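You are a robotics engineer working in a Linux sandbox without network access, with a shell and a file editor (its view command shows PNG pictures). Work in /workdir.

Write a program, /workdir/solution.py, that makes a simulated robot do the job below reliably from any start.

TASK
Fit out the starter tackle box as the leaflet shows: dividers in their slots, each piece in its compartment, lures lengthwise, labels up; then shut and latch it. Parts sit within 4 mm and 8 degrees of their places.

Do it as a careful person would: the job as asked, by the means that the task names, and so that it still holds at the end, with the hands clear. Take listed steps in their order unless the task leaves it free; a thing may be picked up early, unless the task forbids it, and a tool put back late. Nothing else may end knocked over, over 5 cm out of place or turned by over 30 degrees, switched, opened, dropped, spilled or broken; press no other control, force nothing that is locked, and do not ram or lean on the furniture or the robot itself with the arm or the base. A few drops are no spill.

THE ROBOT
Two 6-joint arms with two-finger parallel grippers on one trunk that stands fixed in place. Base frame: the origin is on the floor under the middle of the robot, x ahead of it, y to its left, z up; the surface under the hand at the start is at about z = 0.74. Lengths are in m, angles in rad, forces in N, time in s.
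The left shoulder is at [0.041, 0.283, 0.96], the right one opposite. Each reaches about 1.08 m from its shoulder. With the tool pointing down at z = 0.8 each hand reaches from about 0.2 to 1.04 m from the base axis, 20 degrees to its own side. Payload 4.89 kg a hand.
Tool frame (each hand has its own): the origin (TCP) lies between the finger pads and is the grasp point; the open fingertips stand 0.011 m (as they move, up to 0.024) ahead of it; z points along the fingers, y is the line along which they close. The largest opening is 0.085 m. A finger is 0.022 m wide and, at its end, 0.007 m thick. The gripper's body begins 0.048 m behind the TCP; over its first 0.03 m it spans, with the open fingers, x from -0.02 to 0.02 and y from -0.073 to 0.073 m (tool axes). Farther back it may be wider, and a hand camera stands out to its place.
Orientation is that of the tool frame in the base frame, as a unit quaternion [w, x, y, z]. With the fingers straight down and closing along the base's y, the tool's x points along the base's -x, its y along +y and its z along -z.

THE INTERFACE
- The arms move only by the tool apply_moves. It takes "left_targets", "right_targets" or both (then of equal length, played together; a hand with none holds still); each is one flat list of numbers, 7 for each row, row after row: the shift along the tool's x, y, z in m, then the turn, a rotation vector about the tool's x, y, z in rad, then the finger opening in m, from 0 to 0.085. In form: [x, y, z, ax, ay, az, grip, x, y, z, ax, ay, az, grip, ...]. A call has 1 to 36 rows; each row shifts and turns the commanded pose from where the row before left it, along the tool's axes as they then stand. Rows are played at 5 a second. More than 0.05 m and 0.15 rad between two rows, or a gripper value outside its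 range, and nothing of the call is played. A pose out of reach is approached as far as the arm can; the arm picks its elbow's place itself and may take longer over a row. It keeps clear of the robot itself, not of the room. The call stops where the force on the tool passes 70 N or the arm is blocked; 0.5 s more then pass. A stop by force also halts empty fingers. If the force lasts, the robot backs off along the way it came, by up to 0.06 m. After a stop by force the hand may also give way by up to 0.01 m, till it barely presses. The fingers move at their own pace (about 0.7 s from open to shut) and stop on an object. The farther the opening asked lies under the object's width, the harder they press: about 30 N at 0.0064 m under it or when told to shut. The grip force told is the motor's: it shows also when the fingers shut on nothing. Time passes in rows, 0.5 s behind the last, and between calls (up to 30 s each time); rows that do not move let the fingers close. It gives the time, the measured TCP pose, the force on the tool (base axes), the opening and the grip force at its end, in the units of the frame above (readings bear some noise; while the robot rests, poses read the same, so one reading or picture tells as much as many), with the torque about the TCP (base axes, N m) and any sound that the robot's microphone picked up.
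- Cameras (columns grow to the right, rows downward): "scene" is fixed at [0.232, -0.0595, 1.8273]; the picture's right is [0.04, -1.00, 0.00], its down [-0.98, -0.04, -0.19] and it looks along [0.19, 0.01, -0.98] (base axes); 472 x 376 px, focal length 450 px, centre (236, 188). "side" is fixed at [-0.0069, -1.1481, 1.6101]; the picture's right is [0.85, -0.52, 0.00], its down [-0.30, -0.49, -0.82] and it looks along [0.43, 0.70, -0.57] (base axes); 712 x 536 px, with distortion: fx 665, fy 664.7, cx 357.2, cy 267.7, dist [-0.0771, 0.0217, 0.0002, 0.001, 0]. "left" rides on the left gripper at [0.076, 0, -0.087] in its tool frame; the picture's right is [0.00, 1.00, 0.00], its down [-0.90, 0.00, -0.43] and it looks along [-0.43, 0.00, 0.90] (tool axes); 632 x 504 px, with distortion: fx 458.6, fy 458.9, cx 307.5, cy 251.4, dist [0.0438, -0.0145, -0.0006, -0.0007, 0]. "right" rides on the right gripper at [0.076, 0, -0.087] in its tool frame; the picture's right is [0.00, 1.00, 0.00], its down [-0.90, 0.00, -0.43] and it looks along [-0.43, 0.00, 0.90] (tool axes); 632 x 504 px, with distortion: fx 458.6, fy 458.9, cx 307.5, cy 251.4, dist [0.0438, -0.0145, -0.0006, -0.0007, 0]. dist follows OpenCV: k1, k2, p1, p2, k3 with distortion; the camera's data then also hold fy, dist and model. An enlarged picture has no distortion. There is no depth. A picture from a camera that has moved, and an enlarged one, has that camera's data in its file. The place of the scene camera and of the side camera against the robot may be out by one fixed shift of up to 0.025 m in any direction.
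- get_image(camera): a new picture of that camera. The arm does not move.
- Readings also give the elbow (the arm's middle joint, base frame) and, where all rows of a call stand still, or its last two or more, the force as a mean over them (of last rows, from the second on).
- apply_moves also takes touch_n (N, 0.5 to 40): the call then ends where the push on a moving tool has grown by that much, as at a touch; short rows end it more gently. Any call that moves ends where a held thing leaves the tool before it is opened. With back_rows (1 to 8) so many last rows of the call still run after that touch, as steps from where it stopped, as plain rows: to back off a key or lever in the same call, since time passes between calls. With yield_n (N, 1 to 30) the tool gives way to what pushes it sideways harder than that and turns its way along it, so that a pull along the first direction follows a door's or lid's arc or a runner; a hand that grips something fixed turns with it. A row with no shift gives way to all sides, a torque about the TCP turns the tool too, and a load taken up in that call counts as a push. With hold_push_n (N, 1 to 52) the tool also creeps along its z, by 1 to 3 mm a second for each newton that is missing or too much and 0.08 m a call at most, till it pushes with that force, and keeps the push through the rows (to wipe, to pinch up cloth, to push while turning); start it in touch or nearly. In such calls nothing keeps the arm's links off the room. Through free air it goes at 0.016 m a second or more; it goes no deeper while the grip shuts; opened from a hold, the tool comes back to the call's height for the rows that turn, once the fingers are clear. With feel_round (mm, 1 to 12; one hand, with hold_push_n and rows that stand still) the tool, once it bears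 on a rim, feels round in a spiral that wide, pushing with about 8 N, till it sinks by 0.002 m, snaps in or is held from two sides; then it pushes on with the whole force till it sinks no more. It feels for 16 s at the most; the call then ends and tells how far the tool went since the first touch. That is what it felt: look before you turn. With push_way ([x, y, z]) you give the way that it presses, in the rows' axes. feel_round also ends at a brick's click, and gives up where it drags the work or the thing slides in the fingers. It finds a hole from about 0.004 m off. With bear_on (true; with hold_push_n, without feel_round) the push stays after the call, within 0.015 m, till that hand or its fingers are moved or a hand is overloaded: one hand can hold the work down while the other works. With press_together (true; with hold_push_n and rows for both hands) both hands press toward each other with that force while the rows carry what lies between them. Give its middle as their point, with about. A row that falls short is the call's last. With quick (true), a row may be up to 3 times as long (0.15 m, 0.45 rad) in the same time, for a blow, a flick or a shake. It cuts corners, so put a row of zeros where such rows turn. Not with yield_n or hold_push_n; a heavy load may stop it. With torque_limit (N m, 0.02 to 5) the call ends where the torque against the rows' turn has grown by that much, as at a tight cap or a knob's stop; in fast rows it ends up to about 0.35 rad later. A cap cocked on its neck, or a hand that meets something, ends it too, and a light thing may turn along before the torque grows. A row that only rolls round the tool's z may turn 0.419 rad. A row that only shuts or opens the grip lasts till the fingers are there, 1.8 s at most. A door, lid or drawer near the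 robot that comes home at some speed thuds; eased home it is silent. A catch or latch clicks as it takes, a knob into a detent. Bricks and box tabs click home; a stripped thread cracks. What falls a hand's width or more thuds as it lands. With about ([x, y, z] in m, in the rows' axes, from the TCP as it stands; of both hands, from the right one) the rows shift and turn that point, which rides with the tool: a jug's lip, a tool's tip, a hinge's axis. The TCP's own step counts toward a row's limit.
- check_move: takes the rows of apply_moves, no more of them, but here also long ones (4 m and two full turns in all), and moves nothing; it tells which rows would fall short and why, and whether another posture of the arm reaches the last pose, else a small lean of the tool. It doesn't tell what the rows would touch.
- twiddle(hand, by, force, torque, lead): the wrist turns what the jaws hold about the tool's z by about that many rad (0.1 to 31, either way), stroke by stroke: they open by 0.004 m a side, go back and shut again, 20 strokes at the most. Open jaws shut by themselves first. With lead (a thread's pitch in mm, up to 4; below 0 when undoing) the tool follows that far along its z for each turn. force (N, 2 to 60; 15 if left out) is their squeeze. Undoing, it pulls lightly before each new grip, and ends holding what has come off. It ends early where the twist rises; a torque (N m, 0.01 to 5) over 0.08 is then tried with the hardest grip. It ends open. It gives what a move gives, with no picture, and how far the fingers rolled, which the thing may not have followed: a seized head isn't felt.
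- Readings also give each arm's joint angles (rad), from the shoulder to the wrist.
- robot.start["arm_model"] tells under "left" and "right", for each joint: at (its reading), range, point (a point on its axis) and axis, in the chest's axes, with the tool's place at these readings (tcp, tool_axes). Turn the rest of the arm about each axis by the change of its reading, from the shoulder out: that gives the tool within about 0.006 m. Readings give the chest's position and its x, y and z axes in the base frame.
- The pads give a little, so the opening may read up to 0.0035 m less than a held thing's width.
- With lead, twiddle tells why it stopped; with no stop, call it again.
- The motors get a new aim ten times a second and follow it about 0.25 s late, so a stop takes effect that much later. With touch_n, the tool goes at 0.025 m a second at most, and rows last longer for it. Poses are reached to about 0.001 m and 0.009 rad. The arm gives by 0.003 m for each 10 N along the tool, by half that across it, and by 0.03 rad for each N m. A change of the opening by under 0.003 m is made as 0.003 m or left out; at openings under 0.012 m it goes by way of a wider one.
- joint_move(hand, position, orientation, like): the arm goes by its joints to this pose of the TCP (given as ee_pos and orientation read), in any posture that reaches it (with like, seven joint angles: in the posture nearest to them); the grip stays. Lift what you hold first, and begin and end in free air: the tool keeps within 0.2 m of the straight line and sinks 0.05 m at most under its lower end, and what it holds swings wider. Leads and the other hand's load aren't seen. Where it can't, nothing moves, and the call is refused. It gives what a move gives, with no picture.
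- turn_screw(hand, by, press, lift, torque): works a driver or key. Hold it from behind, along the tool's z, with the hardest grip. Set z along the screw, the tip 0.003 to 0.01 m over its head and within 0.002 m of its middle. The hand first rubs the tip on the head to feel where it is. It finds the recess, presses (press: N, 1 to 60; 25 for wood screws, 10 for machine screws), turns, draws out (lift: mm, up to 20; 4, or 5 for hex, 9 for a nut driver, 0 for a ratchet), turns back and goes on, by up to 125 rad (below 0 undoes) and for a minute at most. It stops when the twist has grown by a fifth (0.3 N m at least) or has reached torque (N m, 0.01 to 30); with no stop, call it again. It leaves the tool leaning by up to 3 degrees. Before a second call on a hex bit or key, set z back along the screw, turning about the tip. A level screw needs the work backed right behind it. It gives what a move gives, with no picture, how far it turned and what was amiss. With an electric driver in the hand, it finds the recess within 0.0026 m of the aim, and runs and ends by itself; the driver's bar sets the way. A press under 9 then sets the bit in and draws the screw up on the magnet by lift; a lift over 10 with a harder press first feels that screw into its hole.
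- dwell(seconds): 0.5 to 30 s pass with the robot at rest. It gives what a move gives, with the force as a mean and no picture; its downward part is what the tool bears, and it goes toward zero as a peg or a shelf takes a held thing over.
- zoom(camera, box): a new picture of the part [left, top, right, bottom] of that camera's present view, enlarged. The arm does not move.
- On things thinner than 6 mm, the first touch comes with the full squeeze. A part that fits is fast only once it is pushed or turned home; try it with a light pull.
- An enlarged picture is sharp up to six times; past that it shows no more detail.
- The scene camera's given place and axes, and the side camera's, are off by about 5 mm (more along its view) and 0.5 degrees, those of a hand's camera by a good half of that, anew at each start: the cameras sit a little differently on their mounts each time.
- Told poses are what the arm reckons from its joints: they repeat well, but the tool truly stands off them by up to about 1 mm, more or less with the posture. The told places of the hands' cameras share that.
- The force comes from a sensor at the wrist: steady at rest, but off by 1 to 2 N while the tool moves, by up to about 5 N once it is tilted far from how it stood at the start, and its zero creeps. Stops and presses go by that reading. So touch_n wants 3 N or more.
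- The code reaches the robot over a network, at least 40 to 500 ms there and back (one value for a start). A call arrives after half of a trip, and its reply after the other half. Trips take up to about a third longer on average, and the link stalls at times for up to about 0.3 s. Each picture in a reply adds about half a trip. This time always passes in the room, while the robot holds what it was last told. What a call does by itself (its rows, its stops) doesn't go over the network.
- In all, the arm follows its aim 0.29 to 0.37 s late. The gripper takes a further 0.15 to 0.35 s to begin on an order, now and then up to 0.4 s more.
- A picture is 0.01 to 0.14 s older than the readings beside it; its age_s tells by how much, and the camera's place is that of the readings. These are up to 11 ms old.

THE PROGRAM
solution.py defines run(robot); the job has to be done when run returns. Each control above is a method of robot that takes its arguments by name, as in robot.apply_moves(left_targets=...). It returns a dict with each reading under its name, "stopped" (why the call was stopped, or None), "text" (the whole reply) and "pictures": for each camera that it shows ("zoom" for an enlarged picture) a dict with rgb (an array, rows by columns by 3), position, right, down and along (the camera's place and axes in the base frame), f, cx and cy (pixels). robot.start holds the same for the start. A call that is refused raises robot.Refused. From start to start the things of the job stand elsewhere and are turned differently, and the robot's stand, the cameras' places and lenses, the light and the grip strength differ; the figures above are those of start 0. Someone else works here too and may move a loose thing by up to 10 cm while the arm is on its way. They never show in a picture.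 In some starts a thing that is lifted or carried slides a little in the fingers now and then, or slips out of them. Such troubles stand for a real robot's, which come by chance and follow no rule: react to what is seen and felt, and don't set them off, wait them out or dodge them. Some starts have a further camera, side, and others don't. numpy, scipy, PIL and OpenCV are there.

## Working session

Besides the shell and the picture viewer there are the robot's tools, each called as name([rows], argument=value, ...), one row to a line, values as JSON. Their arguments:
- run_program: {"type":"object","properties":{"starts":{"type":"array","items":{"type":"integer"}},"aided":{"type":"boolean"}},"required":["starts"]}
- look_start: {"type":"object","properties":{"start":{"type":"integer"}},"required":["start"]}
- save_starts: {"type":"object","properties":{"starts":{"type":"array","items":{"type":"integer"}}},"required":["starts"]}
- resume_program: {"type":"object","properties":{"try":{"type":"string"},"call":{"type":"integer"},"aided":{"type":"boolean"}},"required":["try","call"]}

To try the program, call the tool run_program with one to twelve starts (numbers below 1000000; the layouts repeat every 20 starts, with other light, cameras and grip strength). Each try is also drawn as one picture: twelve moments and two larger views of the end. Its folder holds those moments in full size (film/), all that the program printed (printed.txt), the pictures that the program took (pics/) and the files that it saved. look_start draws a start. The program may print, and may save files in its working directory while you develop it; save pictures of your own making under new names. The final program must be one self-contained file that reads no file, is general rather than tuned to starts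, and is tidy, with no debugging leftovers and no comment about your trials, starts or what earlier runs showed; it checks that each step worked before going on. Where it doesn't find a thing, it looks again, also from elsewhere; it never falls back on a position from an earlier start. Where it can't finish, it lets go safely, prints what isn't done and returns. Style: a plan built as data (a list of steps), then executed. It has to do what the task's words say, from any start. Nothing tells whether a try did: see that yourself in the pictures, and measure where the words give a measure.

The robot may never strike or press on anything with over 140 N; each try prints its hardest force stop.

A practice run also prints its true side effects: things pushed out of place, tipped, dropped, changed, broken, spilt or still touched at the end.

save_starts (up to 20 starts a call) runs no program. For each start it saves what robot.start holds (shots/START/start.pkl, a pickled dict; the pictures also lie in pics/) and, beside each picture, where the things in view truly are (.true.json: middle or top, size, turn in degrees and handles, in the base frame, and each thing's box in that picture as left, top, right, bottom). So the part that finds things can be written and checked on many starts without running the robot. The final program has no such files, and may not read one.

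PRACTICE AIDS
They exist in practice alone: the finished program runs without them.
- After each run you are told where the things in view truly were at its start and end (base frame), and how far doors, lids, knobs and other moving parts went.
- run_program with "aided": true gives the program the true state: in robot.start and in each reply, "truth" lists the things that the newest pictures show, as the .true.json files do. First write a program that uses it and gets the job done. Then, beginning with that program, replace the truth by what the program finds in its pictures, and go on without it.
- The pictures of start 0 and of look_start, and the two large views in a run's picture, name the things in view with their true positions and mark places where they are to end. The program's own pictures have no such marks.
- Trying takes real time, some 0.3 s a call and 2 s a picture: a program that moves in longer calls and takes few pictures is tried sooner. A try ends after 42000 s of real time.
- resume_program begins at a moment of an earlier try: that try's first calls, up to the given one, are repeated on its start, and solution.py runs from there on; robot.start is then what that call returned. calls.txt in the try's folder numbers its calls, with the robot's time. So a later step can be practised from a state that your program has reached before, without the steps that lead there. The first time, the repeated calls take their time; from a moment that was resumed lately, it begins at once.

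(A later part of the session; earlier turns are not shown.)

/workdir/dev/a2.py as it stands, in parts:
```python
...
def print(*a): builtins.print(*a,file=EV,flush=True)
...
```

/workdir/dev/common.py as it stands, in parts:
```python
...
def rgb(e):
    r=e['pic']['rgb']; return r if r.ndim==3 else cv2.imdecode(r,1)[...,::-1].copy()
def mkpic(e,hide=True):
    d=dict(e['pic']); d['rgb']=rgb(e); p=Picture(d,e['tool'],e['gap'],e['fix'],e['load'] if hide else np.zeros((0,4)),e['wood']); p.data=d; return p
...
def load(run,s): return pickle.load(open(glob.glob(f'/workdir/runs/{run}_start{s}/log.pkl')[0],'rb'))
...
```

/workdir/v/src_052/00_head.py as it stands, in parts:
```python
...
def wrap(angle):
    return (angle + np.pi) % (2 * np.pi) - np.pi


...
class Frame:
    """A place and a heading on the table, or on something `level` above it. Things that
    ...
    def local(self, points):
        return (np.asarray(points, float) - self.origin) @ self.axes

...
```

```bash
cd /workdir && cat src/30_motion.py src/35_poses.py; cat dev/ed.py dev/a2.py
```

```text
# ---------------------------------------------------------------- motion

NO_LOAD = np.zeros((0, 4))


class Arms:
    """Moves the hands through tool poses and keeps track of where they were told to be."""

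    def __init__(self, robot):
        self.robot, self.reading = robot, robot.start
        self.aim = {hand: self.measured(hand) for hand in HANDS}
        self.grip = {hand: min(0.085, self.gap(hand)) for hand in HANDS}
        self.load = dict.fromkeys(HANDS, NO_LOAD)

    def measured(self, hand):
        w, x, y, z = self.reading[hand + "_orientation"]
        axes = Rotation.from_quat([x, y, z, w]).as_matrix()
        return unwound(hand, pose_of(self.reading[hand + "_ee_pos"], axes))

    def gap(self, hand):
        return max(0.0, self.reading[hand + "_finger_gap"])

    def holds(self, hand):
        return self.gap(hand) > 0.0012 and self.reading[hand + "_finger_force"] > 6

    def force(self, hand):
        return np.array(self.reading[hand + "_wrist_force"])

    def weigh(self, hand):
        """The downward force on a hand at rest."""
        self.line(hand, self.aim[hand], rest=2)
        return -self.force(hand)[2]

    def shape(self, hand, poses, opening=None):
        """Room to the arm's limits, and the balls of the links and of the hand with its load.
        Opened wider, the hand has none."""
        room, _, links = arm_shape(hand, poses)
        opening = max(self.gap(hand), self.grip[hand]) if opening is None else opening
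        load = self.load[hand] if opening < self.gap(hand) + 0.001 else NO_LOAD
        return room, links, placed(np.r_[hand_shape(opening), load], poses)

    def clearance(self, hand, poses, blocks, opening=None, partner=None):
        """Least distance, for each pose, to the blocks and to the other arm (at `partner`,
        if given); negative where the pose is out of reach."""
        poses = np.atleast_2d(poses)
        other = other_hand(hand)
        room, links, tool = self.shape(hand, poses, opening)
        balls = np.concatenate([links, tool], 1)
        partner = self.aim[other] if partner is None else partner
        others = np.concatenate(self.shape(other, partner[None])[1:], 1)[0]
        gaps = [gap_to_block(balls, block) for block in blocks]
        gaps.append(gap_between(balls[:, balls[0, :, 3] > 0.006], others[others[:, 3] > 0.006]))
        gaps.append(gap_between(tool[:, :7], links[:, :14]) - 0.01)
        gaps.append(tool[..., 0].min(1) - 0.19)
        return np.where(room > 0, np.min(gaps, axis=0), room - 0.1)

    def play(self, paths, grips=None, rest=0, **options):
        """Plays the hands' poses, a row each, then `rest` still rows. A grip is one opening
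        or one for each pose. Tells why it stopped, if it did."""
        count = max(len(path) for path in paths.values()) + rest
        rows = {}
        for hand, path in paths.items():
            track = np.array([self.aim[hand], *path, *[path[-1]] * (count - len(path))])
            axes = tool_axes(track)
            shifts = np.einsum("nji,nj->ni", axes[:-1], np.diff(track[:, :3], axis=0))
            turns = Rotation.from_matrix(axes[:-1].transpose(0, 2, 1) @ axes[1:]).as_rotvec()
            openings = np.atleast_1d((grips or {}).get(hand, self.grip[hand]))
            self.grip[hand] = float(openings[-1])
            rows[hand] = np.c_[shifts, turns, np.pad(openings, (0, count - len(openings)), "edge")]
        for first in range(0, count, 36):
            targets = {hand + "_targets": rows[hand][first:first + 36].ravel().tolist()
                       for hand in rows}
            self.reading = self.robot.apply_moves(**targets, **options)
            if self.reading["stopped"]:
                break
        for hand, path in paths.items():
            self.settle(hand, path[-1])
        return self.reading["stopped"]

    def settle(self, hand, goal):
        """After a stop, or short of the goal, the aim is where the tool has got to."""
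        here = self.measured(hand)
        here[5] = goal[5] + wrap(here[5] - goal[5]) if abs(wrap(here[5] - goal[5])) < 1 else here[5]
        pressing = np.linalg.norm(self.force(hand)) > 4 and not self.reading["stopped"]
        self.aim[hand] = np.array(goal)
        if self.reading["stopped"] or np.linalg.norm((here - goal)[:3]) > (0.015 if pressing else 0.003):
            self.aim[hand][:3] = here[:3]
        if np.linalg.norm((here - goal)[3:]) > (0.1 if pressing else 0.02):
            self.aim[hand][3:] = here[3:]

    def line(self, hand, *goals, step=0.048, swing=0.145, grip=None, rest=0, **options):
        """Straight through the goals. Tells why it stopped, if it did."""
        path = between([self.aim[hand], *goals], step, swing)
        return self.play({hand: path}, None if grip is None else {hand: grip}, rest, **options)

    def set_grip(self, hand, opening):
        self.line(hand, self.aim[hand], grip=float(np.clip(opening, 0, 0.085)))

    def rise(self, hand, height, **options):
        return self.line(hand, moved(self.aim[hand], [0, 0, height]), **options)

    def feel_in(self, hand):
        """Presses down and feels round until what the hand holds sinks in."""
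        still = [0, 0, 0, 0, 0, 0, self.grip[hand]]
        self.reading = self.robot.apply_moves(**{hand + "_targets": still * 2}, hold_push_n=8, feel_round=3,
                                              push_way=(-tool_axes(self.aim[hand])[2]).tolist())
        self.aim[hand][:3] = self.measured(hand)[:3]

    def route(self, hand, goal, blocks, opening=None, partner=None, start=None):
        """The shortest of some simple ways to the goal that keeps clear of everything."""
        start, goal = self.aim[hand] if start is None else start, unwound(hand, goal)
        ends = self.clearance(hand, np.array([start, goal]), blocks, opening, partner)
        if ends[1] < 0:
            return None

        def at(tool, z):
            return np.r_[tool[:2], max(z, tool[2]), tool[3:]]

        def upright(tool):
            return np.r_[tool[:3], 0, 0, tool[5]]

        def drawn_in(tool):
            return moved(tool, 0.1 * (BASE * mirror(hand) - tool[:3]))

        ways = [[start, goal]]
        for z in (0.88, 0.93, 0.98, 1.04, 1.10, 1.16):
            a, b = at(start, z), at(goal, z)
            ways += [[start, a, b, goal], [start, a, goal], [start, b, goal],
                     [start, at(drawn_in(start), z), b, goal], [start, a, at(drawn_in(goal), z), goal]]
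            for x, y in product((0.42, 0.58), (-0.1, -0.3)):
                hub = np.r_[x, y * mirror(hand)[1], z, 0, 0]
                ways += [[start, a, np.r_[hub, (a[5] + b[5]) / 2], b, goal],
                         [start, a, np.r_[hub, a[5]], np.r_[hub, b[5]], b, goal]]
            a, b = backed(start, 0.06), backed(goal, 0.06)
            ways.append([start, a, at(upright(a), z), at(upright(b), z), b, goal])
        ways.sort(key=lambda way: len(between(way)))
        for wanted in (0.03, 0.012, 0.005):
            for way in ways:
                track = between(way, 0.02, 0.1)
                near = np.linalg.norm((track[:, None] - [start, goal]) * [1, 1, 1, 0.1, 0.1, 0.1],
                                      axis=2)
                need = np.minimum(wanted, (ends - 0.002 + 0.15 * near).min(1))
                if (self.clearance(hand, track, blocks, opening, partner) >= need).all():
                    return way
        return None

    def travel(self, hand, way, grip, rest, near):
        if way is None:
            raise Trouble(f"no clear way for the {hand} hand")
        stopped = self.line(hand, *way[1:], grip=grip, rest=rest)
        if stopped or np.linalg.norm((self.aim[hand] - way[-1])[:3]) > near:
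            raise Trouble(f"the {hand} hand did not get there: {stopped}")


def other_hand(hand):
    return HANDS[hand == "left"]


# ---------------------------------------------------------------- where the hands go

Fork = namedtuple("Fork", "hand side flip low high")
Grasp = namedtuple("Grasp", "name hand turn lean way fork lid", defaults=[0, None, LID_OPEN])
Load = namedtuple("Load", "shape frame tool")

HOVER = 0.07
MEETINGS = np.array([[0.52, 0.0, 1.06], [0.50, 0.0, 1.18]])
LEANS = (0, 0.15, -0.15, 0.35, -0.35)
PARK = {hand: pose(np.array([0.40, -0.47, 1.10]) * mirror(hand), 0) for hand in HANDS}
# Views of the table: x, y for the left hand, y for the right hand, and lean.
SURVEY = ((0.44, 0.36, -0.40, 0.33), (0.60, 0.36, -0.40, 0.15),
          (0.62, 0.24, -0.30, -0.2), (0.60, 0.12, -0.17, 0.15), (0.44, 0.12, -0.17, 0.33))
SURVEY_HEIGHT = 1.20
# How far the wrist may lean toward the latch and toward the hinge while it guides the lid.
FORK_LEANS = ((-0.78, 0.3), (-0.78, 0.0), (-0.65, 0.0), (-0.65, -0.15), (-0.5, -0.15),
              (-0.4, -0.3), (-0.2, 0.0), (0.0, 0.0))


def tip_height(part, lean=0.0):
    """How far over a part's foot the fingertips hold it."""
    height = part.height - part.depth
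    return max(height, 0.002 + 0.011 * abs(lean)) if part.kind == "lure" else height


def open_width(part):
    return part.width + {"divider": 0.016, "lure": 0.022, "plate": 0.009}.get(part.kind, 0.016)


def shut_width(part):
    return 0.004 if part.width > 0.012 else 0.0


def release_width(part):
    """Tins drop straightest from fingers that open wide; beside a lure there is no room."""
    return part.width + {"tin": 0.025, "ball": 0.007, "lure": 0.0022}.get(part.kind, 0.012)


def ways_to_hold(part, frame):
    """The shapes by which a part can be picked, each with its frame, the best first. A part
    that has fallen over is picked like an upright one of another shape."""
    def stand_in(kind, axes, remedy, depth=part.depth):
        length, width, height = abs(axes.T @ frame.axes) @ [part.length, part.width, part.height]
        shape = part._replace(kind=kind, length=length, width=width, height=height, depth=depth, remedy=remedy)
        return shape, frame_about(shape, centre_of(part, frame), axes)

    def pinch(along, width):
        shape = part._replace(kind="pinch", width=width, hold=0.0, remedy=SET_ASIDE)
        return shape, frame_about(shape, frame.world([along, part.axis, part.height / 2]), spin(frame.yaw))

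    x, y, z = frame.axes.T
    if part.kind == "lure":
        pinches = [pinch(part.length / 2 - 0.014, 0.021), pinch(0.0, 0.034), pinch(-0.02, 0.034)]
        return [(part, frame)] * frame.upright + pinches
    if part.kind == "divider" and y[2] > 0.5:
        return [stand_in("plate", np.c_[z, x, y], HAND_OVER, 0.005),
                stand_in("plate", np.c_[x, -z, y], SET_ASIDE, 0.005)]
    if part.kind == "divider" and frame.upright:
        return [(part, frame), stand_in("divider", frame.axes, SET_ASIDE, 0.005)]
    if part.kind != "tin" or frame.upright:
        return [(part, frame)]
    if abs(z[2]) < 0.7:
        return [stand_in("wheel", np.c_[y, z, x], HAND_OVER, depth) for depth in (0.012, 0.0055)]
    return [stand_in("tin", frame.axes, SET_ASIDE) if z[2] > 0 else stand_in("tin", np.c_[-x, y, -z], HAND_OVER)]


def grasp_turns(part):
    return ALL_ROUND if part.kind in ("tin", "ball") else (0, np.pi)


def grasp_pose(part, frame, turn_by, lean):
    """The tool pose that holds a part, turned against it by `turn_by` and leaning along its x."""
    axes = frame.axes @ tool_axes(pose([0, 0, 0], turn_by, lean * unit(turn_by)))
    return backed(pose_of(frame.world([part.hold, 0, tip_height(part, lean)]), axes), finger_tip(part.width))


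def place_turns(part, turn_by, lean):
    """The turns against its place with which a part can be put there. Beside a lure the
    fingers must not lean toward the ribs."""
    if part.kind == "lure":
        toward_head = lean * np.cos(turn_by)
        return [turn_by] if (toward_head * part.hold >= 0 if part.hold else abs(lean) < 0.17) else []
    return {"tin": ALL_ROUND, "ball": (-np.pi / 2, np.pi / 2), "divider": (0, np.pi)}[part.kind]


def drop_height(part, lean):
    """How far over the box's floor the fingers have to let a part go."""
    return RIM + 0.0015 + 0.011 * abs(lean) - FLOOR - tip_height(part) if part.kind == "tin" else 0.0


def load_shape(part, frame, tool):
    """Balls in the tool frame that cover a held part."""
    half = np.array([part.length, part.width, part.height]) / 2
    radius = {"tin": 0.012, "divider": 0.0065}.get(part.kind, half[2])
    reach = np.maximum(half - 0.7 * radius, 0) * [1, 1, part.kind == "divider"]
    points = half * UP + list(product(*(np.unique(np.linspace(-1, 1, count) * size)
                                        for count, size in zip((7, 3, 4), reach))))
    return np.c_[(frame.world(points) - tool[:3]) @ tool_axes(tool), np.full(len(points), radius)]


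def carried(tool, start, end):
    """The tool pose that takes what the tool holds from one frame to another."""
    return pose_of(end.world(start.local(tool[:3])), end.axes @ start.axes.T @ tool_axes(tool))


def stacked(tool, *rises):
    return np.array([moved(tool, [0, 0, rise]) for rise in rises])


def meeting_frames(part, taker, point):
    """Poses in mid-air in which a part's top is turned toward the hand that takes it over."""
    side = -mirror(taker)[1] * np.pi / 2
    for tilt, way, yaw in product((0.6, 0.8, 1.0, 1.5), (0, 0.4, -0.4, 0.7, -0.7), ALL_ROUND):
        axes = tool_axes(pose([0, 0, 0], yaw, tilt * unit(side + way))) * [-1, 1, -1]
        yield frame_about(part, point, axes)


def fingertip_pose(point, yaw, lean):
    """The pose in which the lowest edge of the shut fingers is at a point's height."""
    return backed(pose(point + [0, 0, 0.011 * abs(lean)], yaw, lean * unit(yaw)), finger_tip(0))


def summit(part, frame):
    """The middle of what is highest on a part."""
    points = frame.world(surface(part))
    top = points[:, 2].max()
    return np.r_[points[points[:, 2] > top - 0.002, :2].mean(0), top]


def footprint(name):
    return np.array([PARTS[name].length, PARTS[name].width]) / 2


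def part_block(name, frame):
    half = footprint(name)
    return upright_block(name, frame, [*-half, 0], [*half, PARTS[name].height])


def fork_track(box, fork, angles):
    """Poses and openings that keep a tab of the lid loosely between the fingers. The
    opening changes in jerks, so it stays the same while the lid comes home."""
    poses, openings = [], []
    for angle in angles:
        lean = np.clip(angle - np.pi / 2, fork.low, fork.high)
        slant, widest = (min(abs(value - np.pi / 2 - lean), 1.0) for value in (angle, angle * (angle > 0.35)))
        openings.append(max(0.016, 0.014 * np.tan(widest) + 0.003 / np.cos(widest) + 0.004))
        tab = lid_point(angle, fork.side * TAB_U, TAB_LENGTH - 0.005 / np.cos(slant) - 0.004 * np.sin(slant))
        tool = pose(box.world(tab), box.yaw + fork.flip * np.pi, lean * unit(box.yaw + np.pi / 2))
        poses.append(backed(tool, finger_tip(openings[-1]) - 0.007))
    poses = np.array(poses)
    poses[:, 5] = unwound(fork.hand, poses[0])[5]
    return poses, np.array(openings)


def flap_track(box, hand, u, quarter):
    """Poses in which the shut fingers roll the latch's flap from open to upright."""
    angles = np.radians(np.arange(10, 91, 5))
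    cos, sin = np.cos(angles), np.sin(angles)
    outmost = np.maximum(0.032 * cos + 0.0015 * sin, 0.029 * cos + 0.0075 * sin)
    heights = np.minimum(LATCH_HINGE[1] + 0.032 * sin - 0.0135, 0.034) + finger_tip(0)
    poses = np.array([pose(box.world([u, LATCH_HINGE[0] - out - 0.0125, z]), box.yaw + quarter * np.pi / 2)
                      for out, z in zip(outmost, heights)])
    poses[:, 5] = unwound(hand, poses[0])[5]
    return poses


def backing_pose(box, hand, flip):
    """The open fingers stand behind the box's back wall."""
    point = box.world([0, BOX_HALF[1] + 0.012, 0.022 + finger_tip(0.07)])
    return unwound(hand, pose(point, box.yaw + np.pi / 2 + flip * np.pi))


def sub(path,old,new,count=1):
    p='/workdir/src/'+path if not path.startswith('/') else path; s=open(p).read()
    assert s.count(old)>=1,(path,old[:60])
    assert count!=1 or s.count(old)==1,('many',path,old[:60])
    open(p,'w').write(s.replace(old,new))
def cut(path,start,end,new):
    p='/workdir/src/'+path if not path.startswith('/') else path; s=open(p).read()
    a=s.index(start); b=s.index(end,a+1) if end else len(s)
    open(p,'w').write(s[:a]+new+s[b:])


import pickle, traceback, inspect, builtins
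EV=open('events.txt','w')
def print(*a): builtins.print(*a,file=EV,flush=True)
np.set_printoptions(precision=1,suppress=True,linewidth=170)
def named(truth):
    out={}; k=1; c=0
    for t in truth:
        n=t['name']
        if n=='divider': n=f'divider {k}'; k+=1
        elif n=='crankbait': n=('green crankbait','purple crankbait')[c]; c+=1
        elif n.endswith('tackle box'): n='box'
        elif 'sinker' in n: n='sinker'
        out[n]=t
    return out
def tframe(t): return Frame(*t['centre'][:2],np.radians(t['yaw']))
LOG=[]; Plain=Job
class Job(Plain):
    tag=''; truth={}
    def __init__(self,robot):
        job=self
        class R:
            def __getattr__(s,n): return getattr(robot,n)
            def apply_moves(s,**k):
                r=robot.apply_moves(**k)
                if r['stopped'] and 'as was asked' not in r['stopped']: print('  %.0f STOP'%r['time'],r['stopped'][:110])
                for l in r['text'].split('\n'):
                    if 'heard' in l: print('  %.0f'%r['time'],l)
                return r
            def get_image(s,**k):
                r=robot.get_image(**k); job.rawpic=r['pictures'][k['camera']]; job.raw=r.get('truth',[]); job.truth=named(job.raw); return r
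        super().__init__(R())
    def now(self): return '  %.0f'%self.arms.reading['time']
    def picture(self,hand):
        p=super().picture(hand); d=dict(self.rawpic); st=[f.function for f in inspect.stack()[1:6] if f.function not in('view','<listcomp>','views_of')]
        d['rgb']=cv2.imencode('.jpg',d['rgb'][...,::-1],[cv2.IMWRITE_JPEG_QUALITY,95,cv2.IMWRITE_JPEG_SAMPLING_FACTOR,cv2.IMWRITE_JPEG_SAMPLING_FACTOR_444])[1]
        LOG.append(dict(name=st[0],by=st[1],part=self.tag,hand=hand,pic=d,truth=self.raw,tool=p.tool,gap=self.arms.gap(hand),fix=self.fix[hand],load=self.arms.load[hand],wood=self.wood[hand],seen={n:(f.origin,f.axes) for n,f in self.seen.items()},time=self.arms.reading['time'],lid=self.lid,rack=self.rack and (*self.rack.xy,self.rack.yaw),box=self.box and (*self.box.xy,self.box.yaw)))
        return p
    def attempt(self,step):
        self.tag=step.arguments[0] if step.arguments else step.action; print('%.0f >'%self.arms.reading['time'],describe(step))
        ok=super().attempt(step)
        if 'box' in self.truth and self.tag in PIECES and self.tag in self.truth:
            B=tframe(self.truth['box']); t=self.truth[self.tag]; print('  RESULT',self.tag,(B.local(t['centre'])[:2]-PLACES[self.tag][:2])*1e3,'yaw %.0f tilt %.0f'%(np.degrees(wrap(np.radians(t['yaw'])-B.yaw)),t['tilt']),'boxerr',B.local(self.box.origin)[:2]*1e3)
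        if step.action=='take_stock' and self.box: print('  seen',len(self.seen),'rack',self.rack and self.rack.xy*1e3,'bar',self.bar and self.bar.xy*1e3)
        pickle.dump(dict(table=self.table and (self.table[0].xy,self.table[1]),leaflet=self.leaflet and (*self.leaflet.xy,self.leaflet.yaw)),open('room.pkl','wb'))
        return ok
    def carry_out(self,step):
        try: super().carry_out(step)
        except Trouble: raise
        except Exception: print('  Error',traceback.format_exc()[-600:]); raise
    def hand_over(self):
        print(self.now(),'hand over'); super().hand_over(); self.picture(self.grasp.hand); self.inhand()
    def see_held_divider(self,frame):
        f=super().see_held_divider(frame); t=min([t for t in self.raw if t['name']=='divider'],key=lambda t:np.linalg.norm(t['centre']-frame.origin))
        print('  held: before',(centre_of(DIVIDER,frame)-t['centre'])@frame.axes*1e3,'after',(centre_of(DIVIDER,f)-t['centre'])@frame.axes*1e3,'turn',np.degrees(Rotation.from_matrix(frame.axes.T@f.axes).as_rotvec())); return f
    def inhand(self):
        g=self.grasp; tool=self.arms.measured(g.hand); c=[t for t in self.raw if np.linalg.norm(t['centre']-tool[:3])<.06]
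        if c: print('  inhand',(c[0]['centre']-tool[:3])@tool_axes(tool)*1e3,'tilt',c[0]['tilt'],'tool %.0f'%np.degrees(np.hypot(*tool[3:5])))
    def examine_all_round(self,name,frame):
        ok=super().examine_all_round(name,frame); D=[t for t in self.raw if t['name']=='divider'] if name in DIVIDERS else [self.truth[name]] if name in self.truth else []
        if ok and D:
            f=self.seen[name]; c=centre_of(PARTS[name],f); t=min(D,key=lambda t:np.linalg.norm(t['centre']-c)); e=(c-t['centre'])*1e3
            print(self.now(),'ALLERR' if np.linalg.norm(e)>4 else 'all',name,e,'tilt %.0f true %.0f'%(np.degrees(np.arccos(f.axes[2,2])),t['tilt']),'box',self.box.local(c)*1e3,self.ways(name)[0][0].kind)
        else: print(self.now(),'MISS all',name,'at',self.box.local(frame.origin)*1e3,'true',[(self.box.local(t['centre'])*1e3,t['tilt']) for t in D if name in PIECES])
        return ok
    def pick(self,g):
        print(self.now(),'pick',g.hand,self.ways(g.name)[g.way][0].kind,g.way,'lean',g.lean,g.fork and round(np.degrees(g.lid)) or '','room %.1f'%(self.grasp_room(g)*1e3)); super().pick(g)
    def lift_free(self,g,shape,unloaded):
        ok=super().lift_free(g,shape,unloaded); print(self.now(),'lift',g.name,ok,'%.1f N'%(self.arms.weigh(g.hand)-unloaded)); return ok
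    def drag(self,name,shift,turn_by):
        print(self.now(),'drag',name,shift@self.box.axes*1e3,'%.0f'%np.degrees(turn_by)); super().drag(name,shift,turn_by)
    def set_aside(self):
        print(self.now(),'set aside'); super().set_aside()
    def locate(self,name,pictures,frame,reach):
        ok=super().locate(name,pictures,frame,reach)
        if not ok: print(self.now(),'MISS',name,len(pictures))
        elif name in PIECES and name in self.truth:
            e=(self.seen[name].xy-self.truth[name]['centre'][:2])*1e3
            if np.linalg.norm(e)>2.5: print(self.now(),'LOCERR',name,e,len(pictures))
        return ok
    def follow_box(self,picture,reach=.005):
        old=self.box; ok=super().follow_box(picture,reach); d=np.linalg.norm(old.xy-self.box.xy)
        if not ok or d>.002: print(self.now(),'BOX',ok,'%.1f'%(d*1e3),inspect.stack()[1].function)
        return ok
    def touch_down(self,*a):
        r=super().touch_down(*a); print(self.now(),'touch %.1f'%(r[1]*1e3)); return r
_se=slot_error
def slot_error(p,f):
    e=_se(p,f)
    if e>.001: print('  slot error %.1f'%(e*1e3))
    return e
_run=run
def run(robot):
    try: _run(robot)
    except Exception: print(traceback.format_exc()); builtins.print('CRASH')
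    pickle.dump(LOG,open('log.pkl','wb'))
```

```bash
cd /workdir && sed -n '/def fit_divider/,$p' src/26_close.py; cat /tmp/v4.py; cat dev/held.py
```

```text
def fit_divider(pictures, lump, level):
    """A divider's pose however it lies, from the lump that shows it; else None. Most
    likely it lies flat on what is under it, which is `level` over the table."""
    def flat(centre, axes):
        axes = spin(np.arctan2(axes[1, 0], axes[0, 0])) @ turn([np.pi / 2, 0, 0])
        return frame_about(DIVIDER, np.r_[centre[:2], TABLE + level + DIVIDER.width / 2], axes)

    centre, axes = lump.mean(0), np.linalg.eigh(np.cov(lump.T))[1][:, [2, 0, 1]]
    axes *= np.linalg.det(axes)
    starts = [(frame_about(DIVIDER, centre, axes @ turn([roll, 0, 0])), LOOSE, 0.0) for roll in ALL_ROUND[:6]]
    starts.append((flat(centre, axes), LOOSE * [1, 1, 0, 0, 0, 1], 0.08))
    best = (0.0, None)
    for start, spread, favour in starts:
        frame, _ = fit_part(pictures, GLARING, start, 2 * spread)
        frame = polish(pictures, GLARING, polish(pictures, GLARING, frame, spread), spread)
        rating, centre = rating_of(pictures, GLARING, frame) + favour, centre_of(DIVIDER, frame)
        if rating > max(best[0], 0.5 + favour) and centre[2] > TABLE + level - 0.003:
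            axes = frame.axes * ([1, 1, 1] if frame.axes[2, 2] > 0 else [-1, 1, -1])
            axes = axes if axes[2, 1] > 0 else axes * [-1, -1, 1]
            nearly_flat = axes[2, 1] > 0.995 and centre[2] < TABLE + level + 0.005
            best = rating, flat(centre, axes) if nearly_flat else frame_about(DIVIDER, centre, axes)
    return best[1]


def slot_error(picture, place):
    """How far from where it belongs a divider's top edge shows, at the worse of its ends."""
    side = np.copysign(DIVIDER.width / 2, -place.local(picture.position)[1])
    edge = place.world([[along, side, DIVIDER.height] for along in np.linspace(-0.023, 0.023, 16)])
    outward = np.cross(place.axes[:, 0], edge - picture.position)
    outward /= np.linalg.norm(outward, axis=1, keepdims=True) * np.sign(side)
    offsets = np.arange(-0.008, 0.008, 0.0002)
    logs, free = picture.sample(edge + offsets[:, None, None] * outward)
    orange = np.exp(logs - picture.table) @ [1, -1, 0]
    fading = -ndimage.gaussian_filter1d(orange, 2, axis=0, order=1)
    halves = seen_mean(fading.reshape(-1, 2, 8), free.reshape(-1, 2, 8), 0.5)
    return abs(offsets[halves.argmax(0)]).max() if halves.max(0).min() > 0.015 else np.inf


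def lid_frame(box, angle):
    centre = box.world(lid_point(angle, 0, HINGE[0]))
    return frame_about(LID, centre, box.axes @ turn([-angle, 0, 0]))


def lid_rating(picture, box, angle):
    """How well the lid shows at about that angle."""
    spread = [0.004, 0.004, 0.004, 0.04, 0.04, 0.04]
    return fit_part([picture], LID, lid_frame(box, angle), spread, rate_border)[1]


def fit_shut_box(picture, box, reach):
    """The shut box's pose from its lid, else None."""
    lid, rating = fit_part([picture], LID, lid_frame(box, 0.0), [reach, reach, 0, 0, 0, 4 * reach], rate_border)
    return Frame(*lid.xy, lid.yaw) if rating > 0.6 else None


def shows(picture, points, *colours):
    """The share of the points that have one of the colours."""
    tones, free = picture.tones(points)
    return seen_mean(likeness(tones, *colours), free)


def is_latched(picture, box):
    hook, flap = (box.world(grid(0.02, 0.001, 0.001, z).reshape(-1, 3) + [0, v, 0])
                  for v, z in ((-0.091, 0.047), (-0.119, 0.018)))
    return shows(picture, hook, "orange", "overexposed orange") > 0.5 > shows(picture, flap, "orange")


exec(open('/workdir/dev/held.py').read())
def foot_offset(picture, held, ch=0.002):
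    side = np.sign(held.local(picture.position)[0])
    offsets = np.arange(-0.008, 0.008, 0.0002)
    probes = [[[side * DIVIDER.length / 2 + along, across, ch] for across in np.linspace(-0.002, 0.002, 9)] for along in offsets]
    logs, _ = picture.sample(held.world(probes))
    orange = (np.exp(logs - picture.table) @ [1, -1, 0]).max(1)
    fading = -side * ndimage.gaussian_filter1d(orange, 2, order=1)
    return offsets[fading.argmax()], fading.max(), side
R=[]
for h in H:
    e=h['e']; p=mkpic(e); tool=e['tool']; A=tool_axes(tool)
    lean=np.arcsin(A[2,0]) # signed
    yaw=np.arctan2(-A[1,0],-A[0,0])
    best=None
    for l in LEANS:
        f=Frame(0,0,yaw); g=grasp_pose(DIVIDER,f,0,l); err=np.abs(tool_axes(g)-A).max()
        if best is None or err<best[0]: best=err,l,g,f
    _,l,g,f=best
    held=frame_of(tool[:3]+A@tool_axes(g).T@(f.origin-g[:3]),A@tool_axes(g).T@f.axes)
    true=held.local(h['d']['centre'])-[0,0,.0175]
    o,q,side=foot_offset(p,held)
    R.append([h['s'],l,h['d']['tilt'],true[0]*1e3*side,true[2]*1e3,o*1e3*side,q,int(h['run'])])
R=np.array(R); np.save('/tmp/R.npy',R)
ok=((R[:,2]%180<=1)|(R[:,2]==179))&(R[:,4]>-2.6)
for l in LEANS:
    k=ok&(R[:,1]==l)
    if k.sum(): d=R[k,5]-R[k,3]; print(l,k.sum(),'true sd %.2f'%R[k,3].std(),'mean %.2f'%R[k,3].mean(),'| resid',np.percentile(d,[1,5,25,50,75,95,99]),'sd %.2f'%d.std(),'q',np.percentile(R[k,6],[0,5,50]).round(3)*100)
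k=ok&(R[:,1]==0); d=R[:,5]-R[:,3]
print('vs dz',np.polyfit(R[k,4],d[k],1),'dz pct',np.percentile(R[k,4],[1,5,25,50,75,95,99]))
print(R[ok&(abs(d-np.median(d[ok]))>1.6)][:20])
exec(open('/workdir/dev/common.py').read())
import os
def collect():
    out=[]
    for f in sorted(glob.glob('/workdir/runs/0[345]*_start*/log.pkl')):
        run,s=f.split('/')[-2].split('_start')
        try: L=pickle.load(open(f,'rb'))
        except Exception: continue
        for i,a in enumerate(L[:-1]):
            if a.get('by')=='bring_over_place' and a['name']=='check_box' and a['part'] in DIVIDERS and len(a['load']) and a['gap']<.004:
                D=[t for t in a['truth'] if t['name']=='divider']
                if not D: continue
                d=min(D,key=lambda t:np.linalg.norm(t['centre']-a['tool'][:3])); off=(d['centre']-a['tool'][:3])@tool_axes(a['tool'])
                if np.linalg.norm(off)>.05: continue
                prev=L[i-1] if L[i-1]['name']=='aim_at' else None
                out.append(dict(run=run,s=int(s),e=a,prev=prev,nxt={k:v for k,v in L[i+1].items() if k!='pic'},d=d,off=off))
    return out
if not os.path.exists('/workdir/dev/held.pkl'): pickle.dump(collect(),open('/workdir/dev/held.pkl','wb'))
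H=pickle.load(open('/workdir/dev/held.pkl','rb'))
```

```bash
cd /workdir && ls runs | tail -8; d=$(ls -d runs/054_start339); grep -n "" $d/events.txt | sed -n '20,130p' | cut -c1-190
```

```text
053_start345
053_start346
053_start347
053_start348
053_start349
054_start339
054_start341
054_start349
20:  291 touch -4.1
21:stow divider 3: the divider 3 does not stand in its slot
22:  311 all divider 3 [0.  0.  2.5] tilt 86 true 85 box [-42.7  -0.9  22.5] plate
23:  311 pick right plate 1 lean -0.35  room 3.1
24:stow divider 3: the fingers missed the divider 3
25:  361 all divider 3 [-0.2 -0.2  1.6] tilt 85 true 84 box [-41.3  -0.4  20.6] plate
26:  361 drag divider 3 [  5.1 -15.6   0. ] -8
27:make room round the divider 3: no fingertip can get onto the divider 3
28:  370 pick left plate 1 lean 0.35  room 2.2
29:stow divider 3: the fingers missed the divider 3
30:  406 all divider 3 [-0.5 -0.2  3.4] tilt 80 true 77 box [-39.5  -0.5  21.4] plate
31:  406 drag divider 3 [ -5.9 -29.5   0. ] 42
32:make room round the divider 3: no fingertip can get onto the divider 3
33:  417 pick left plate 1 lean -0.35  room 2.5
34:stow divider 3: the fingers missed the divider 3
35:  447 all divider 3 [-1.2  0.1  3.3] tilt 78 true 74 box [-38.5  -1.1  20.3] plate
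36:  447 drag divider 3 [ -4.9 -29.1   0. ] 45
37:make room round the divider 3: no fingertip can get onto the divider 3
38:  458 pick right plate 1 lean -0.35  room 1.3
39:stow divider 3: the fingers missed the divider 3
40:  488 all divider 3 [-0.5  0.8  1.8] tilt 80 true 77 box [-36.6  -0.1  16.8] plate
41:  488 drag divider 3 [ 0.7 -0.   0. ] 18
42:make room round the divider 3: no fingertip can get onto the divider 3
43:  497 pick right plate 0 lean -0.15  room -3.2
44:stow divider 3: the fingers missed the divider 3
45:  533 all divider 3 [-0.9  0.5  1.4] tilt 80 true 77 box [-36.9  -0.3  16.4] plate
46:  533 drag divider 3 [-18.  -30.2   0. ] 52
47:make room round the divider 3: no fingertip can get onto the divider 3
48:  543 pick right plate 0 lean 0.15  room -2.5
49:stow divider 3: the fingers missed the divider 3
50:  579 all divider 3 [-0.3  0.5  1.7] tilt 80 true 77 box [-36.8  -0.1  16.7] plate
51:  579 drag divider 3 [-18.  -30.4   0. ] 51
52:make room round the divider 3: no fingertip can get onto the divider 3
53:  589 pick left plate 1 lean 0.35  room 0.6
54:stow divider 3: the fingers missed the divider 3
55:  626 all divider 3 [-0.1 -0.1  3.5] tilt 82 true 77 box [-36.5  -0.6  18.5] plate
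56:  626 drag divider 3 [-18.6 -29.9   0. ] 51
57:make room round the divider 3: no fingertip can get onto the divider 3
58:  640 pick right plate 1 lean 0  room -3.6
59:stow divider 3: the fingers missed the divider 3
60:659 > stow divider 4
61:  659 pick left divider 0 lean 0 60 room 14.0
62:  686 lift divider 4 True 0.5 N
63:  738 BOX True 2.7 check_box
64:  745 touch 0.4
65:749 > stow divider 5
66:  749 pick left divider 0 lean 0 60 room 14.0
67:  780 lift divider 5 True 0.2 N
68:  800 BOX True 2.4 check_box
69:  814 STOP stopped in row 2 (left hand): it sank and bears again, or is held from two sides; the commanded pose is now th
70:  821 BOX True 2.9 check_box
71:  828 touch 0.2
72:832 > stow divider 6
73:  832 pick left divider 0 lean 0 60 room 20.0
74:  862 lift divider 6 True 1.1 N
75:  884 BOX True 2.8 check_box
76:  903 touch 0.4
77:908 > stow divider 3
78:  928 all divider 3 [-0.1 -0.2  3.9] tilt 81 true 77 box [-36.7  -0.3  18.9] plate
79:make room round the divider 3: there is none to gain
80:928 > take out divider 4
81:  928 pick right divider 0 lean 0  room 16.9
82:  962 lift divider 4 True 0.7 N
83:  965 set aside
84:  992 all divider 4 [-0.7  1.  -0.1] tilt 2 true 0 box [ -82.  -188.4   16.9] divider
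85:  992 drag divider 3 [36.3 -7.1  0. ] 0
86:draw the divider 3 clear: no fingertip can get onto the divider 3
87:1001 > take out divider 3
88:  1023 all divider 3 [-0.4  0.7  1.7] tilt 80 true 77 box [-37.   -0.6  16.7] plate
89:  1023 drag divider 3 [-31.2 -30.    0. ] 51
90:make room round the divider 3: no fingertip can get onto the divider 3
91:  1046 pick right plate 0 lean 0.15  room -2.5
92:take out divider 3: the fingers missed the divider 3
93:  1064 BOX True 3.7 look_at_box
94:  1084 all divider 3 [-0.5 -0.1  1.8] tilt 80 true 77 box [-36.7  -0.2  16.8] plate
95:  1084 drag divider 3 [-25.  -30.3   0. ] 51
96:make room round the divider 3: no fingertip can get onto the divider 3
97:  1112 pick right plate 0 lean -0.15  room -2.7
98:take out divider 3: the fingers missed the divider 3
99:  1133 BOX True 3.0 look_at_box
100:  1151 all divider 3 [-0.4  0.5  1.9] tilt 80 true 77 box [-36.5  -0.2  16.9] plate
101:  1151 drag divider 3 [-24.6 -30.3   0. ] 50
102:make room round the divider 3: no fingertip can get onto the divider 3
103:  1162 pick left plate 0 lean 0.15  room -3.0
104:take out divider 3: the fingers missed the divider 3
105:  1201 all divider 3 [ 0.  -0.4  3.3] tilt 82 true 78 box [-36.7  -0.4  18.3] plate
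106:  1201 drag divider 3 [-28.3 -30.1   0. ] 50
107:make room round the divider 3: no fingertip can get onto the divider 3
108:  1211 pick right plate 1 lean 0  room -3.5
109:take out divider 3: the fingers missed the divider 3
110:  1244 all divider 3 [-0.4  0.4  2.2] tilt 80 true 78 box [-36.7  -0.2  17.2] plate
111:  1244 drag divider 3 [-24.8 -30.3   0. ] 50
112:make room round the divider 3: no fingertip can get onto the divider 3
113:  1254 pick left plate 0 lean -0.15  room -3.0
114:take out divider 3: the fingers missed the divider 3
115:  1289 all divider 3 [-0.9 -0.7  3.5] tilt 82 true 77 box [-36.6  -1.1  18.5] plate
116:  1289 drag divider 3 [-31.2 -29.5   0. ] 50
117:make room round the divider 3: no fingertip can get onto the divider 3
118:  1302 pick left plate 1 lean 0  room -3.4
119:take out divider 3: the fingers missed the divider 3
120:  1339 all divider 3 [-0.5 -0.5  3.8] tilt 82 true 77 box [-36.6  -0.6  18.8] plate
121:  1339 drag divider 3 [-0.5  0.5  0. ] 17
122:make room round the divider 3: no fingertip can get onto the divider 3
123:  1353 pick left plate 1 lean 0  room -3.2
124:take out divider 3: the fingers missed the divider 3
125:  1396 all divider 3 [-0.8 -0.5  3.5] tilt 82 true 77 box [-36.6  -0.4  18.5] plate
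126:  1396 drag divider 3 [-28.5 -30.1   0. ] 49
127:make room round the divider 3: no fingertip can get onto the divider 3
128:  1410 pick right plate 1 lean -0.15  room -2.5
129:take out divider 3: the fingers missed the divider 3
130:  1446 all divider 3 [-0.5  0.1  2. ] tilt 81 true 77 box [-36.6  -0.1  17. ] plate
```

```bash
cd /workdir && cat dev/mkres.py; cat dev/common.py; cat dev/d3.py; sed -n '/^def fit_fallen/,/^def /p' src/28_fallen.py; cat dev/judge.py
```

```text
"""mkres.py RUN START STEP-TEXT [extra.py]: writes solution.py that goes on from the step's beginning; prints the call number"""
exec(open('/workdir/dev/common.py').read())
run,s,text=sys.argv[1:4]; d=glob.glob(f'/workdir/runs/{run}_start{s}')[0]; nth=0
if '#' in text: text,nth=text.split('#'); nth=int(nth)
lines=[l for l in open(d+'/events.txt') if ' > ' in l]; k=[i for i,l in enumerate(lines) if l.strip().endswith('> '+text)][nth]; t0=float(lines[k].split()[0])
calls=[(int(l.split()[0]),float(l.split()[1])) for l in open(d+'/calls.txt') if l[0].isdigit()]
call=[c for c,t in calls if t<=t0+.5][-1]; L=load(run,s); room=pickle.load(open(d+'/room.pkl','rb'))
before=[e for e in L if e['time']<=t0+.5]; e=next((x for x in L if x['time']>t0+.5),L[-1]); T0=named(L[0]['truth'])
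seen={**e['seen']}
rack=e.get('rack') or (*np.mean([T0[n]['centre'][:2] for n in DIVIDERS],0),np.radians(T0['divider 1']['yaw']))
f=lambda a:np.round(a,6).tolist()
st=dict(fix={h:f([x for x in L if x['hand']==h][-1]['fix']) for h in HANDS},wood={h:f([x for x in L if x['hand']==h][-1]['wood']) for h in HANDS},table=[f(x) for x in room['table']],leaflet=f(room['leaflet']),box=f(e['box']),rack=f(rack),lid=float(e['lid']),seen={n:[f(x) for x in v] for n,v in seen.items()},first=text,nth=nth)
open('/workdir/solution.py','w').write(tools.src()+open('/workdir/dev/a2.py').read()+f'\nST={st!r}\n'+'''
_init=Job.__init__
def _resumed(self,robot):
    _init(self,robot); self.fix={h:np.array(v) for h,v in ST['fix'].items()}; self.wood={h:np.array(v) for h,v in ST['wood'].items()}
    self.table=(Frame(*ST['table'][0],0),np.array(ST['table'][1])); self.leaflet=Frame(*ST['leaflet']); self.box=Frame(*ST['box']); self.rack=Frame(*ST['rack']); self.lid=ST['lid']
    self.seen={n:frame_of(np.array(o),np.array(a)) for n,(o,a) in ST['seen'].items()}
Job.__init__=_resumed
_k=[k for k,st in enumerate(PLAN) if ST['first'] in map(describe,st)][min(ST['nth'],1)]
PLAN[:]=[PLAN[_k][list(map(describe,PLAN[_k])).index(ST['first']):]]+PLAN[_k+1:]
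'''+''.join(open(x).read() for x in sys.argv[4:]))
print(d.split('/')[-1],'call',call)
import sys,time; sys.path.insert(0,'/workdir')
import tools; exec(tools.src())
np.set_printoptions(precision=2,suppress=True,linewidth=170)
def named(truth):
    out={}; k=0; c=0
    for t in truth:
        n=t['name']
        if n=='divider': n=f'divider {k}'; k+=1
        elif n=='crankbait': n=('green crankbait','purple crankbait')[c]; c+=1
        elif 'box' in n: n='box'
        elif 'sinker' in n: n='sinker'
        out[n]=t
    return out
def tframe(t): return Frame(*t['centre'][:2],np.radians(t['yaw']))
def surveys():
    for run in ('008','012'):
        for s,L in tools.logs(run).items():
            yield s,[Picture(e['pic'],e['tool'],e['gap']) for e in L if e['name']=='survey'],named(L[0]['truth'])
def named(truth):
    out={}; k=1; c=0
    for t in truth:
        n=t['name']
        if n=='divider': n=f'divider {k}'; k+=1
        elif n=='crankbait': n=('green crankbait','purple crankbait')[c]; c+=1
        elif n.endswith('tackle box'): n='box'
        elif 'sinker' in n: n='sinker'
        out[n]=t
    return out
def rgb(e):
    r=e['pic']['rgb']; return r if r.ndim==3 else cv2.imdecode(r,1)[...,::-1].copy()
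def mkpic(e,hide=True):
    d=dict(e['pic']); d['rgb']=rgb(e); p=Picture(d,e['tool'],e['gap'],e['fix'],e['load'] if hide else np.zeros((0,4)),e['wood']); p.data=d; return p
import glob,pickle
def load(run,s): return pickle.load(open(glob.glob(f'/workdir/runs/{run}_start{s}/log.pkl')[0],'rb'))
def starts(run): return sorted(int(f.split('start')[1].split('/')[0]) for f in glob.glob(f'/workdir/runs/{run}_start*/log.pkl'))
def relog(run,s):
    L=load(run,s)
    for hand in HANDS:
        E=[e for e in L if e['hand']==hand]; S=[e for e in E if e['name'] in('views_of_table','survey_pictures')][:5 if run!='020' else 4]
        w=np.median([mkpic({**e,'wood':None}).table for e in S],0)
        for e in E: e['wood']=w
    return L
def fake(run,s,e,L):
    """a Job in the state of log entry e"""
    class R: start=tools.start(0)
    job=Job(R()); room=pickle.load(open(glob.glob(f'/workdir/runs/{run}_start{s}/room.pkl')[0],'rb'))
    job.table=(Frame(*room['table'][0],0),room['table'][1]); job.leaflet=Frame(*room['leaflet']); job.box=Frame(*e['box'])
    T={}
    for x in L:
        if x['time']<=e['time'] and len([t for t in x['truth'] if t['name']=='divider'])==6: T.update(named(x['truth']))
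    T0=named(L[0]['truth']); job.rack=Frame(*np.mean([T0[n]['centre'][:2] for n in DIVIDERS],0),np.radians(T0['divider 1']['yaw']))
    for n in PARTS:
        t=T[n]; job.seen[n]=Frame(*t['centre'][:2],np.radians(t['yaw'])+np.pi/2*(n in DIVIDERS),t['foot_top_z'][0]-TABLE)
    for h in HANDS: job.arms.aim[h]=PARK[h].copy()
    job.arms.aim[e['hand']]=e['tool'].copy()
    return job
def state(run,s,e,L=None):
    class R: start=tools.start(0)
    job=Job(R()); room=pickle.load(open(glob.glob(f'/workdir/runs/{run}_start{s}/room.pkl')[0],'rb'))
    job.table=(Frame(*room['table'][0],0),room['table'][1]); job.leaflet=Frame(*room['leaflet']); job.box=Frame(*e['box'])
    job.seen={n:frame_of(*v) for n,v in e['seen'].items()}; job.arms.aim={h:PARK[h].copy() for h in HANDS}; job.lid=e['lid']
    if e.get('rack'): job.rack=Frame(*e['rack'])
    elif L: T0=named(L[0]['truth']); job.rack=Frame(*np.mean([T0[n]['centre'][:2] for n in DIVIDERS],0),np.radians(T0['divider 1']['yaw']))
    return job
_put=Job.put; DROPPED=set()
def _dropping(self):
    name,h=self.grasp[:2]; a=self.arms
    rng=np.random.default_rng(int(abs(self.leaflet.xy[0])*1e7)+len(DROPPED))
    if name in DROPPED or name not in WHICH: return _put(self)
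    DROPPED.add(name); self.park(other_hand(h)); rooms=self.release_rooms(self.grasp)
    tb=max(rooms,key=lambda k:rooms[k]-.001*abs(self.over_place(k,.09)[5]-a.aim[h][5]))
    goal=self.over_place(tb,.094); way=a.route(h,goal,self.blocks())
    if way is None: return _put(self)
    track=between(way,.004,.012); over=[k for k,t in enumerate(track) if self.box.covers(t[:3],BOX_HALF-.005)]
    k=int(rng.choice(over)); at=track[k]; path=between(way); j=int(np.linalg.norm(path-at,axis=1).argmin())
    a.play({h:np.array([*path[:max(j,1)],*between([path[max(j,1)-1],at])])}); a.set_grip(h,.008); a.line(h,a.aim[h],rest=3)
    a.load[h]=NO_LOAD; self.picture(h); D=[t for t in self.raw if t['name']=='divider' and not any(n!=name and np.linalg.norm(centre_of(DIVIDER,f)-t['centre'])<.004 for n,f in self.seen.items())]
    for t in D: print(self.now(),'DROP',name,'box',self.box.local(t['centre'])*1e3,'tilt',t['tilt'],'yaw %.0f'%np.degrees(wrap(np.radians(t['yaw'])-self.box.yaw)),'from',self.box.local(at[:3])*1e3)
    below=Frame(*at[:2],at[5]); self.lose(name,below.shifted(0,0,0,self.ground(below)),True); self.forget_load(); raise Trouble(f'dropped {name}')
Job.put=_dropping; WHICH=DIVIDERS
PLAN[4:]=[]; ROUNDS=1
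def fit_fallen(pictures, part, place, solids, ground):
    """A piece near a place, however it lies: the piece with its hooks on the side on which
    they show, and its pose or else None."""
    def fit(start):
        return fit_part(pictures, body, start, [0.005] * 3 + [0.3 * (part.kind != "ball")] * 3, rate_edges)

    body = shaded(part)._replace(axis=0.0)
    fits = [found for found in map(fit, likely_poses(pictures, body, place, solids))
            if is_plausible(pictures, body, found[0], solids)]
    frame, rating = max(fits, key=lambda found: found[1], default=(None, 0))
    if rating < LEAST_FALLEN[part.colours[0]]:
        return part, None
    if part.rims:
        fits = (frame, rating), fit(changed(body, frame, np.r_[0, 0, 0, np.pi * frame.axes[:, 0]]))
        frame, _ = max(fits, key=lambda found: found[1] + 0.5 * label_rating(pictures, body, found[0]))
    frame = squared_up(body, frame, ground)
    if part.kind == "lure":
        side = max((-1, 1), key=lambda side: sum(hooks_rating(picture, body, frame, side) for picture in pictures))
        part = part._replace(axis=-side * abs(part.axis))
    return part, frame_of(frame.world([0, -part.axis, 0]), frame.axes)


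# lines: start; then x y z yaw for box, 6 dividers, spool, popper, shot tin, jar, bobber, green, purple, sinker, hook tin (mm, deg)
import sys,numpy as np
g={}; exec(''.join(open('/workdir/src/'+f).read() for f in sorted(__import__('os').listdir('/workdir/src')) if f.endswith('.py')),g); P=g['PLACES']
N=['leader spool','popper','split shot tin','bead jar','bobber','green crankbait','purple crankbait','sinker','hook tin']; Z=[753,753,754,758,760,752,752,757,754]
for l in sys.stdin:
    if not l.strip(): continue
    v=[float(x) for x in l.replace(';',' ').split()]; s=int(v[0]); A=np.array(v[1:]).reshape(16,4)
    D=np.array([P['divider %d'%i][:2] for i in range(1,7)])*1e3
    def loc(a,p): c,sn=np.cos(a),np.sin(a); return (p-A[0,:2])@np.array([[c,-sn],[sn,c]])
    def de(a): L=loc(a,A[1:7,:2]); return np.linalg.norm(D[:,None]-L[None],axis=2).min(1)
    a=min(np.radians(A[0,3]+np.linspace(-.5,.5,21)),key=lambda a:(de(a)**2).sum())
    E={n:np.linalg.norm(loc(a,A[7+i,:2])-np.array(P[n][:2])*1e3) for i,n in enumerate(N)}
    w=lambda x:abs((x+90)%180-90)
    print(s,'dividers max %.1f mm %d deg z %s |'%(de(a).max(),w(A[1:7,3]-A[0,3]).max(),set(A[1:7,2].astype(int).tolist())),'pieces',' '.join('%s %.1f'%(n[:6],e) for n,e in sorted(E.items(),key=lambda x:-x[1])[:3]),'| lures %d deg'%w(A[[8,12,13],3]-A[0,3]).max(),'dz %d'%abs(A[7:,2]-Z).max())
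```

```bash
cd /workdir && cat > /tmp/w1.py <<'E'
exec(open('/workdir/dev/common.py').read())
L=load('054',339)
ims=[]
for t0 in (311,406,533):
    E=[e for e in L if e['name']=='examine_all_round' and t0-25<e['time']<=t0+1][:2]
    for e in E:
        p=mkpic(e); B=Frame(*e['box']); 
        D=[t for t in e['truth'] if t['name']=='divider']; t=min(D,key=lambda t:np.linalg.norm(B.local(t['centre'])-[-.04,0,.02]))
        print(e['time'],B.local(t['centre'])*1e3,t['tilt'],np.degrees(wrap(np.radians(t['yaw'])-B.yaw)))
        r=rgb(e); ims.append(cv2.resize(r[100:400,150:470],None,fx=1.5,fy=1.5))
cv2.imwrite('/tmp/end.png',np.vstack([np.hstack(ims[0::2]),np.hstack(ims[1::2])])[...,::-1])
E
python /tmp/w1.py
```

```text
296.0 [-42.7   -0.97  20.  ] 85 59.90907565518365
304.0 [-42.7   -0.97  20.  ] 85 59.90907565518365
392.3 [-39.19  -0.17  18.  ] 77 79.10523163757365
399.8 [-39.19  -0.17  18.  ] 77 79.10523163757365
517.5 [-35.84  -0.34  15.  ] 77 83.32130109963506
521.1 [-35.84  -0.34  15.  ] 77 83.32130109963506
```

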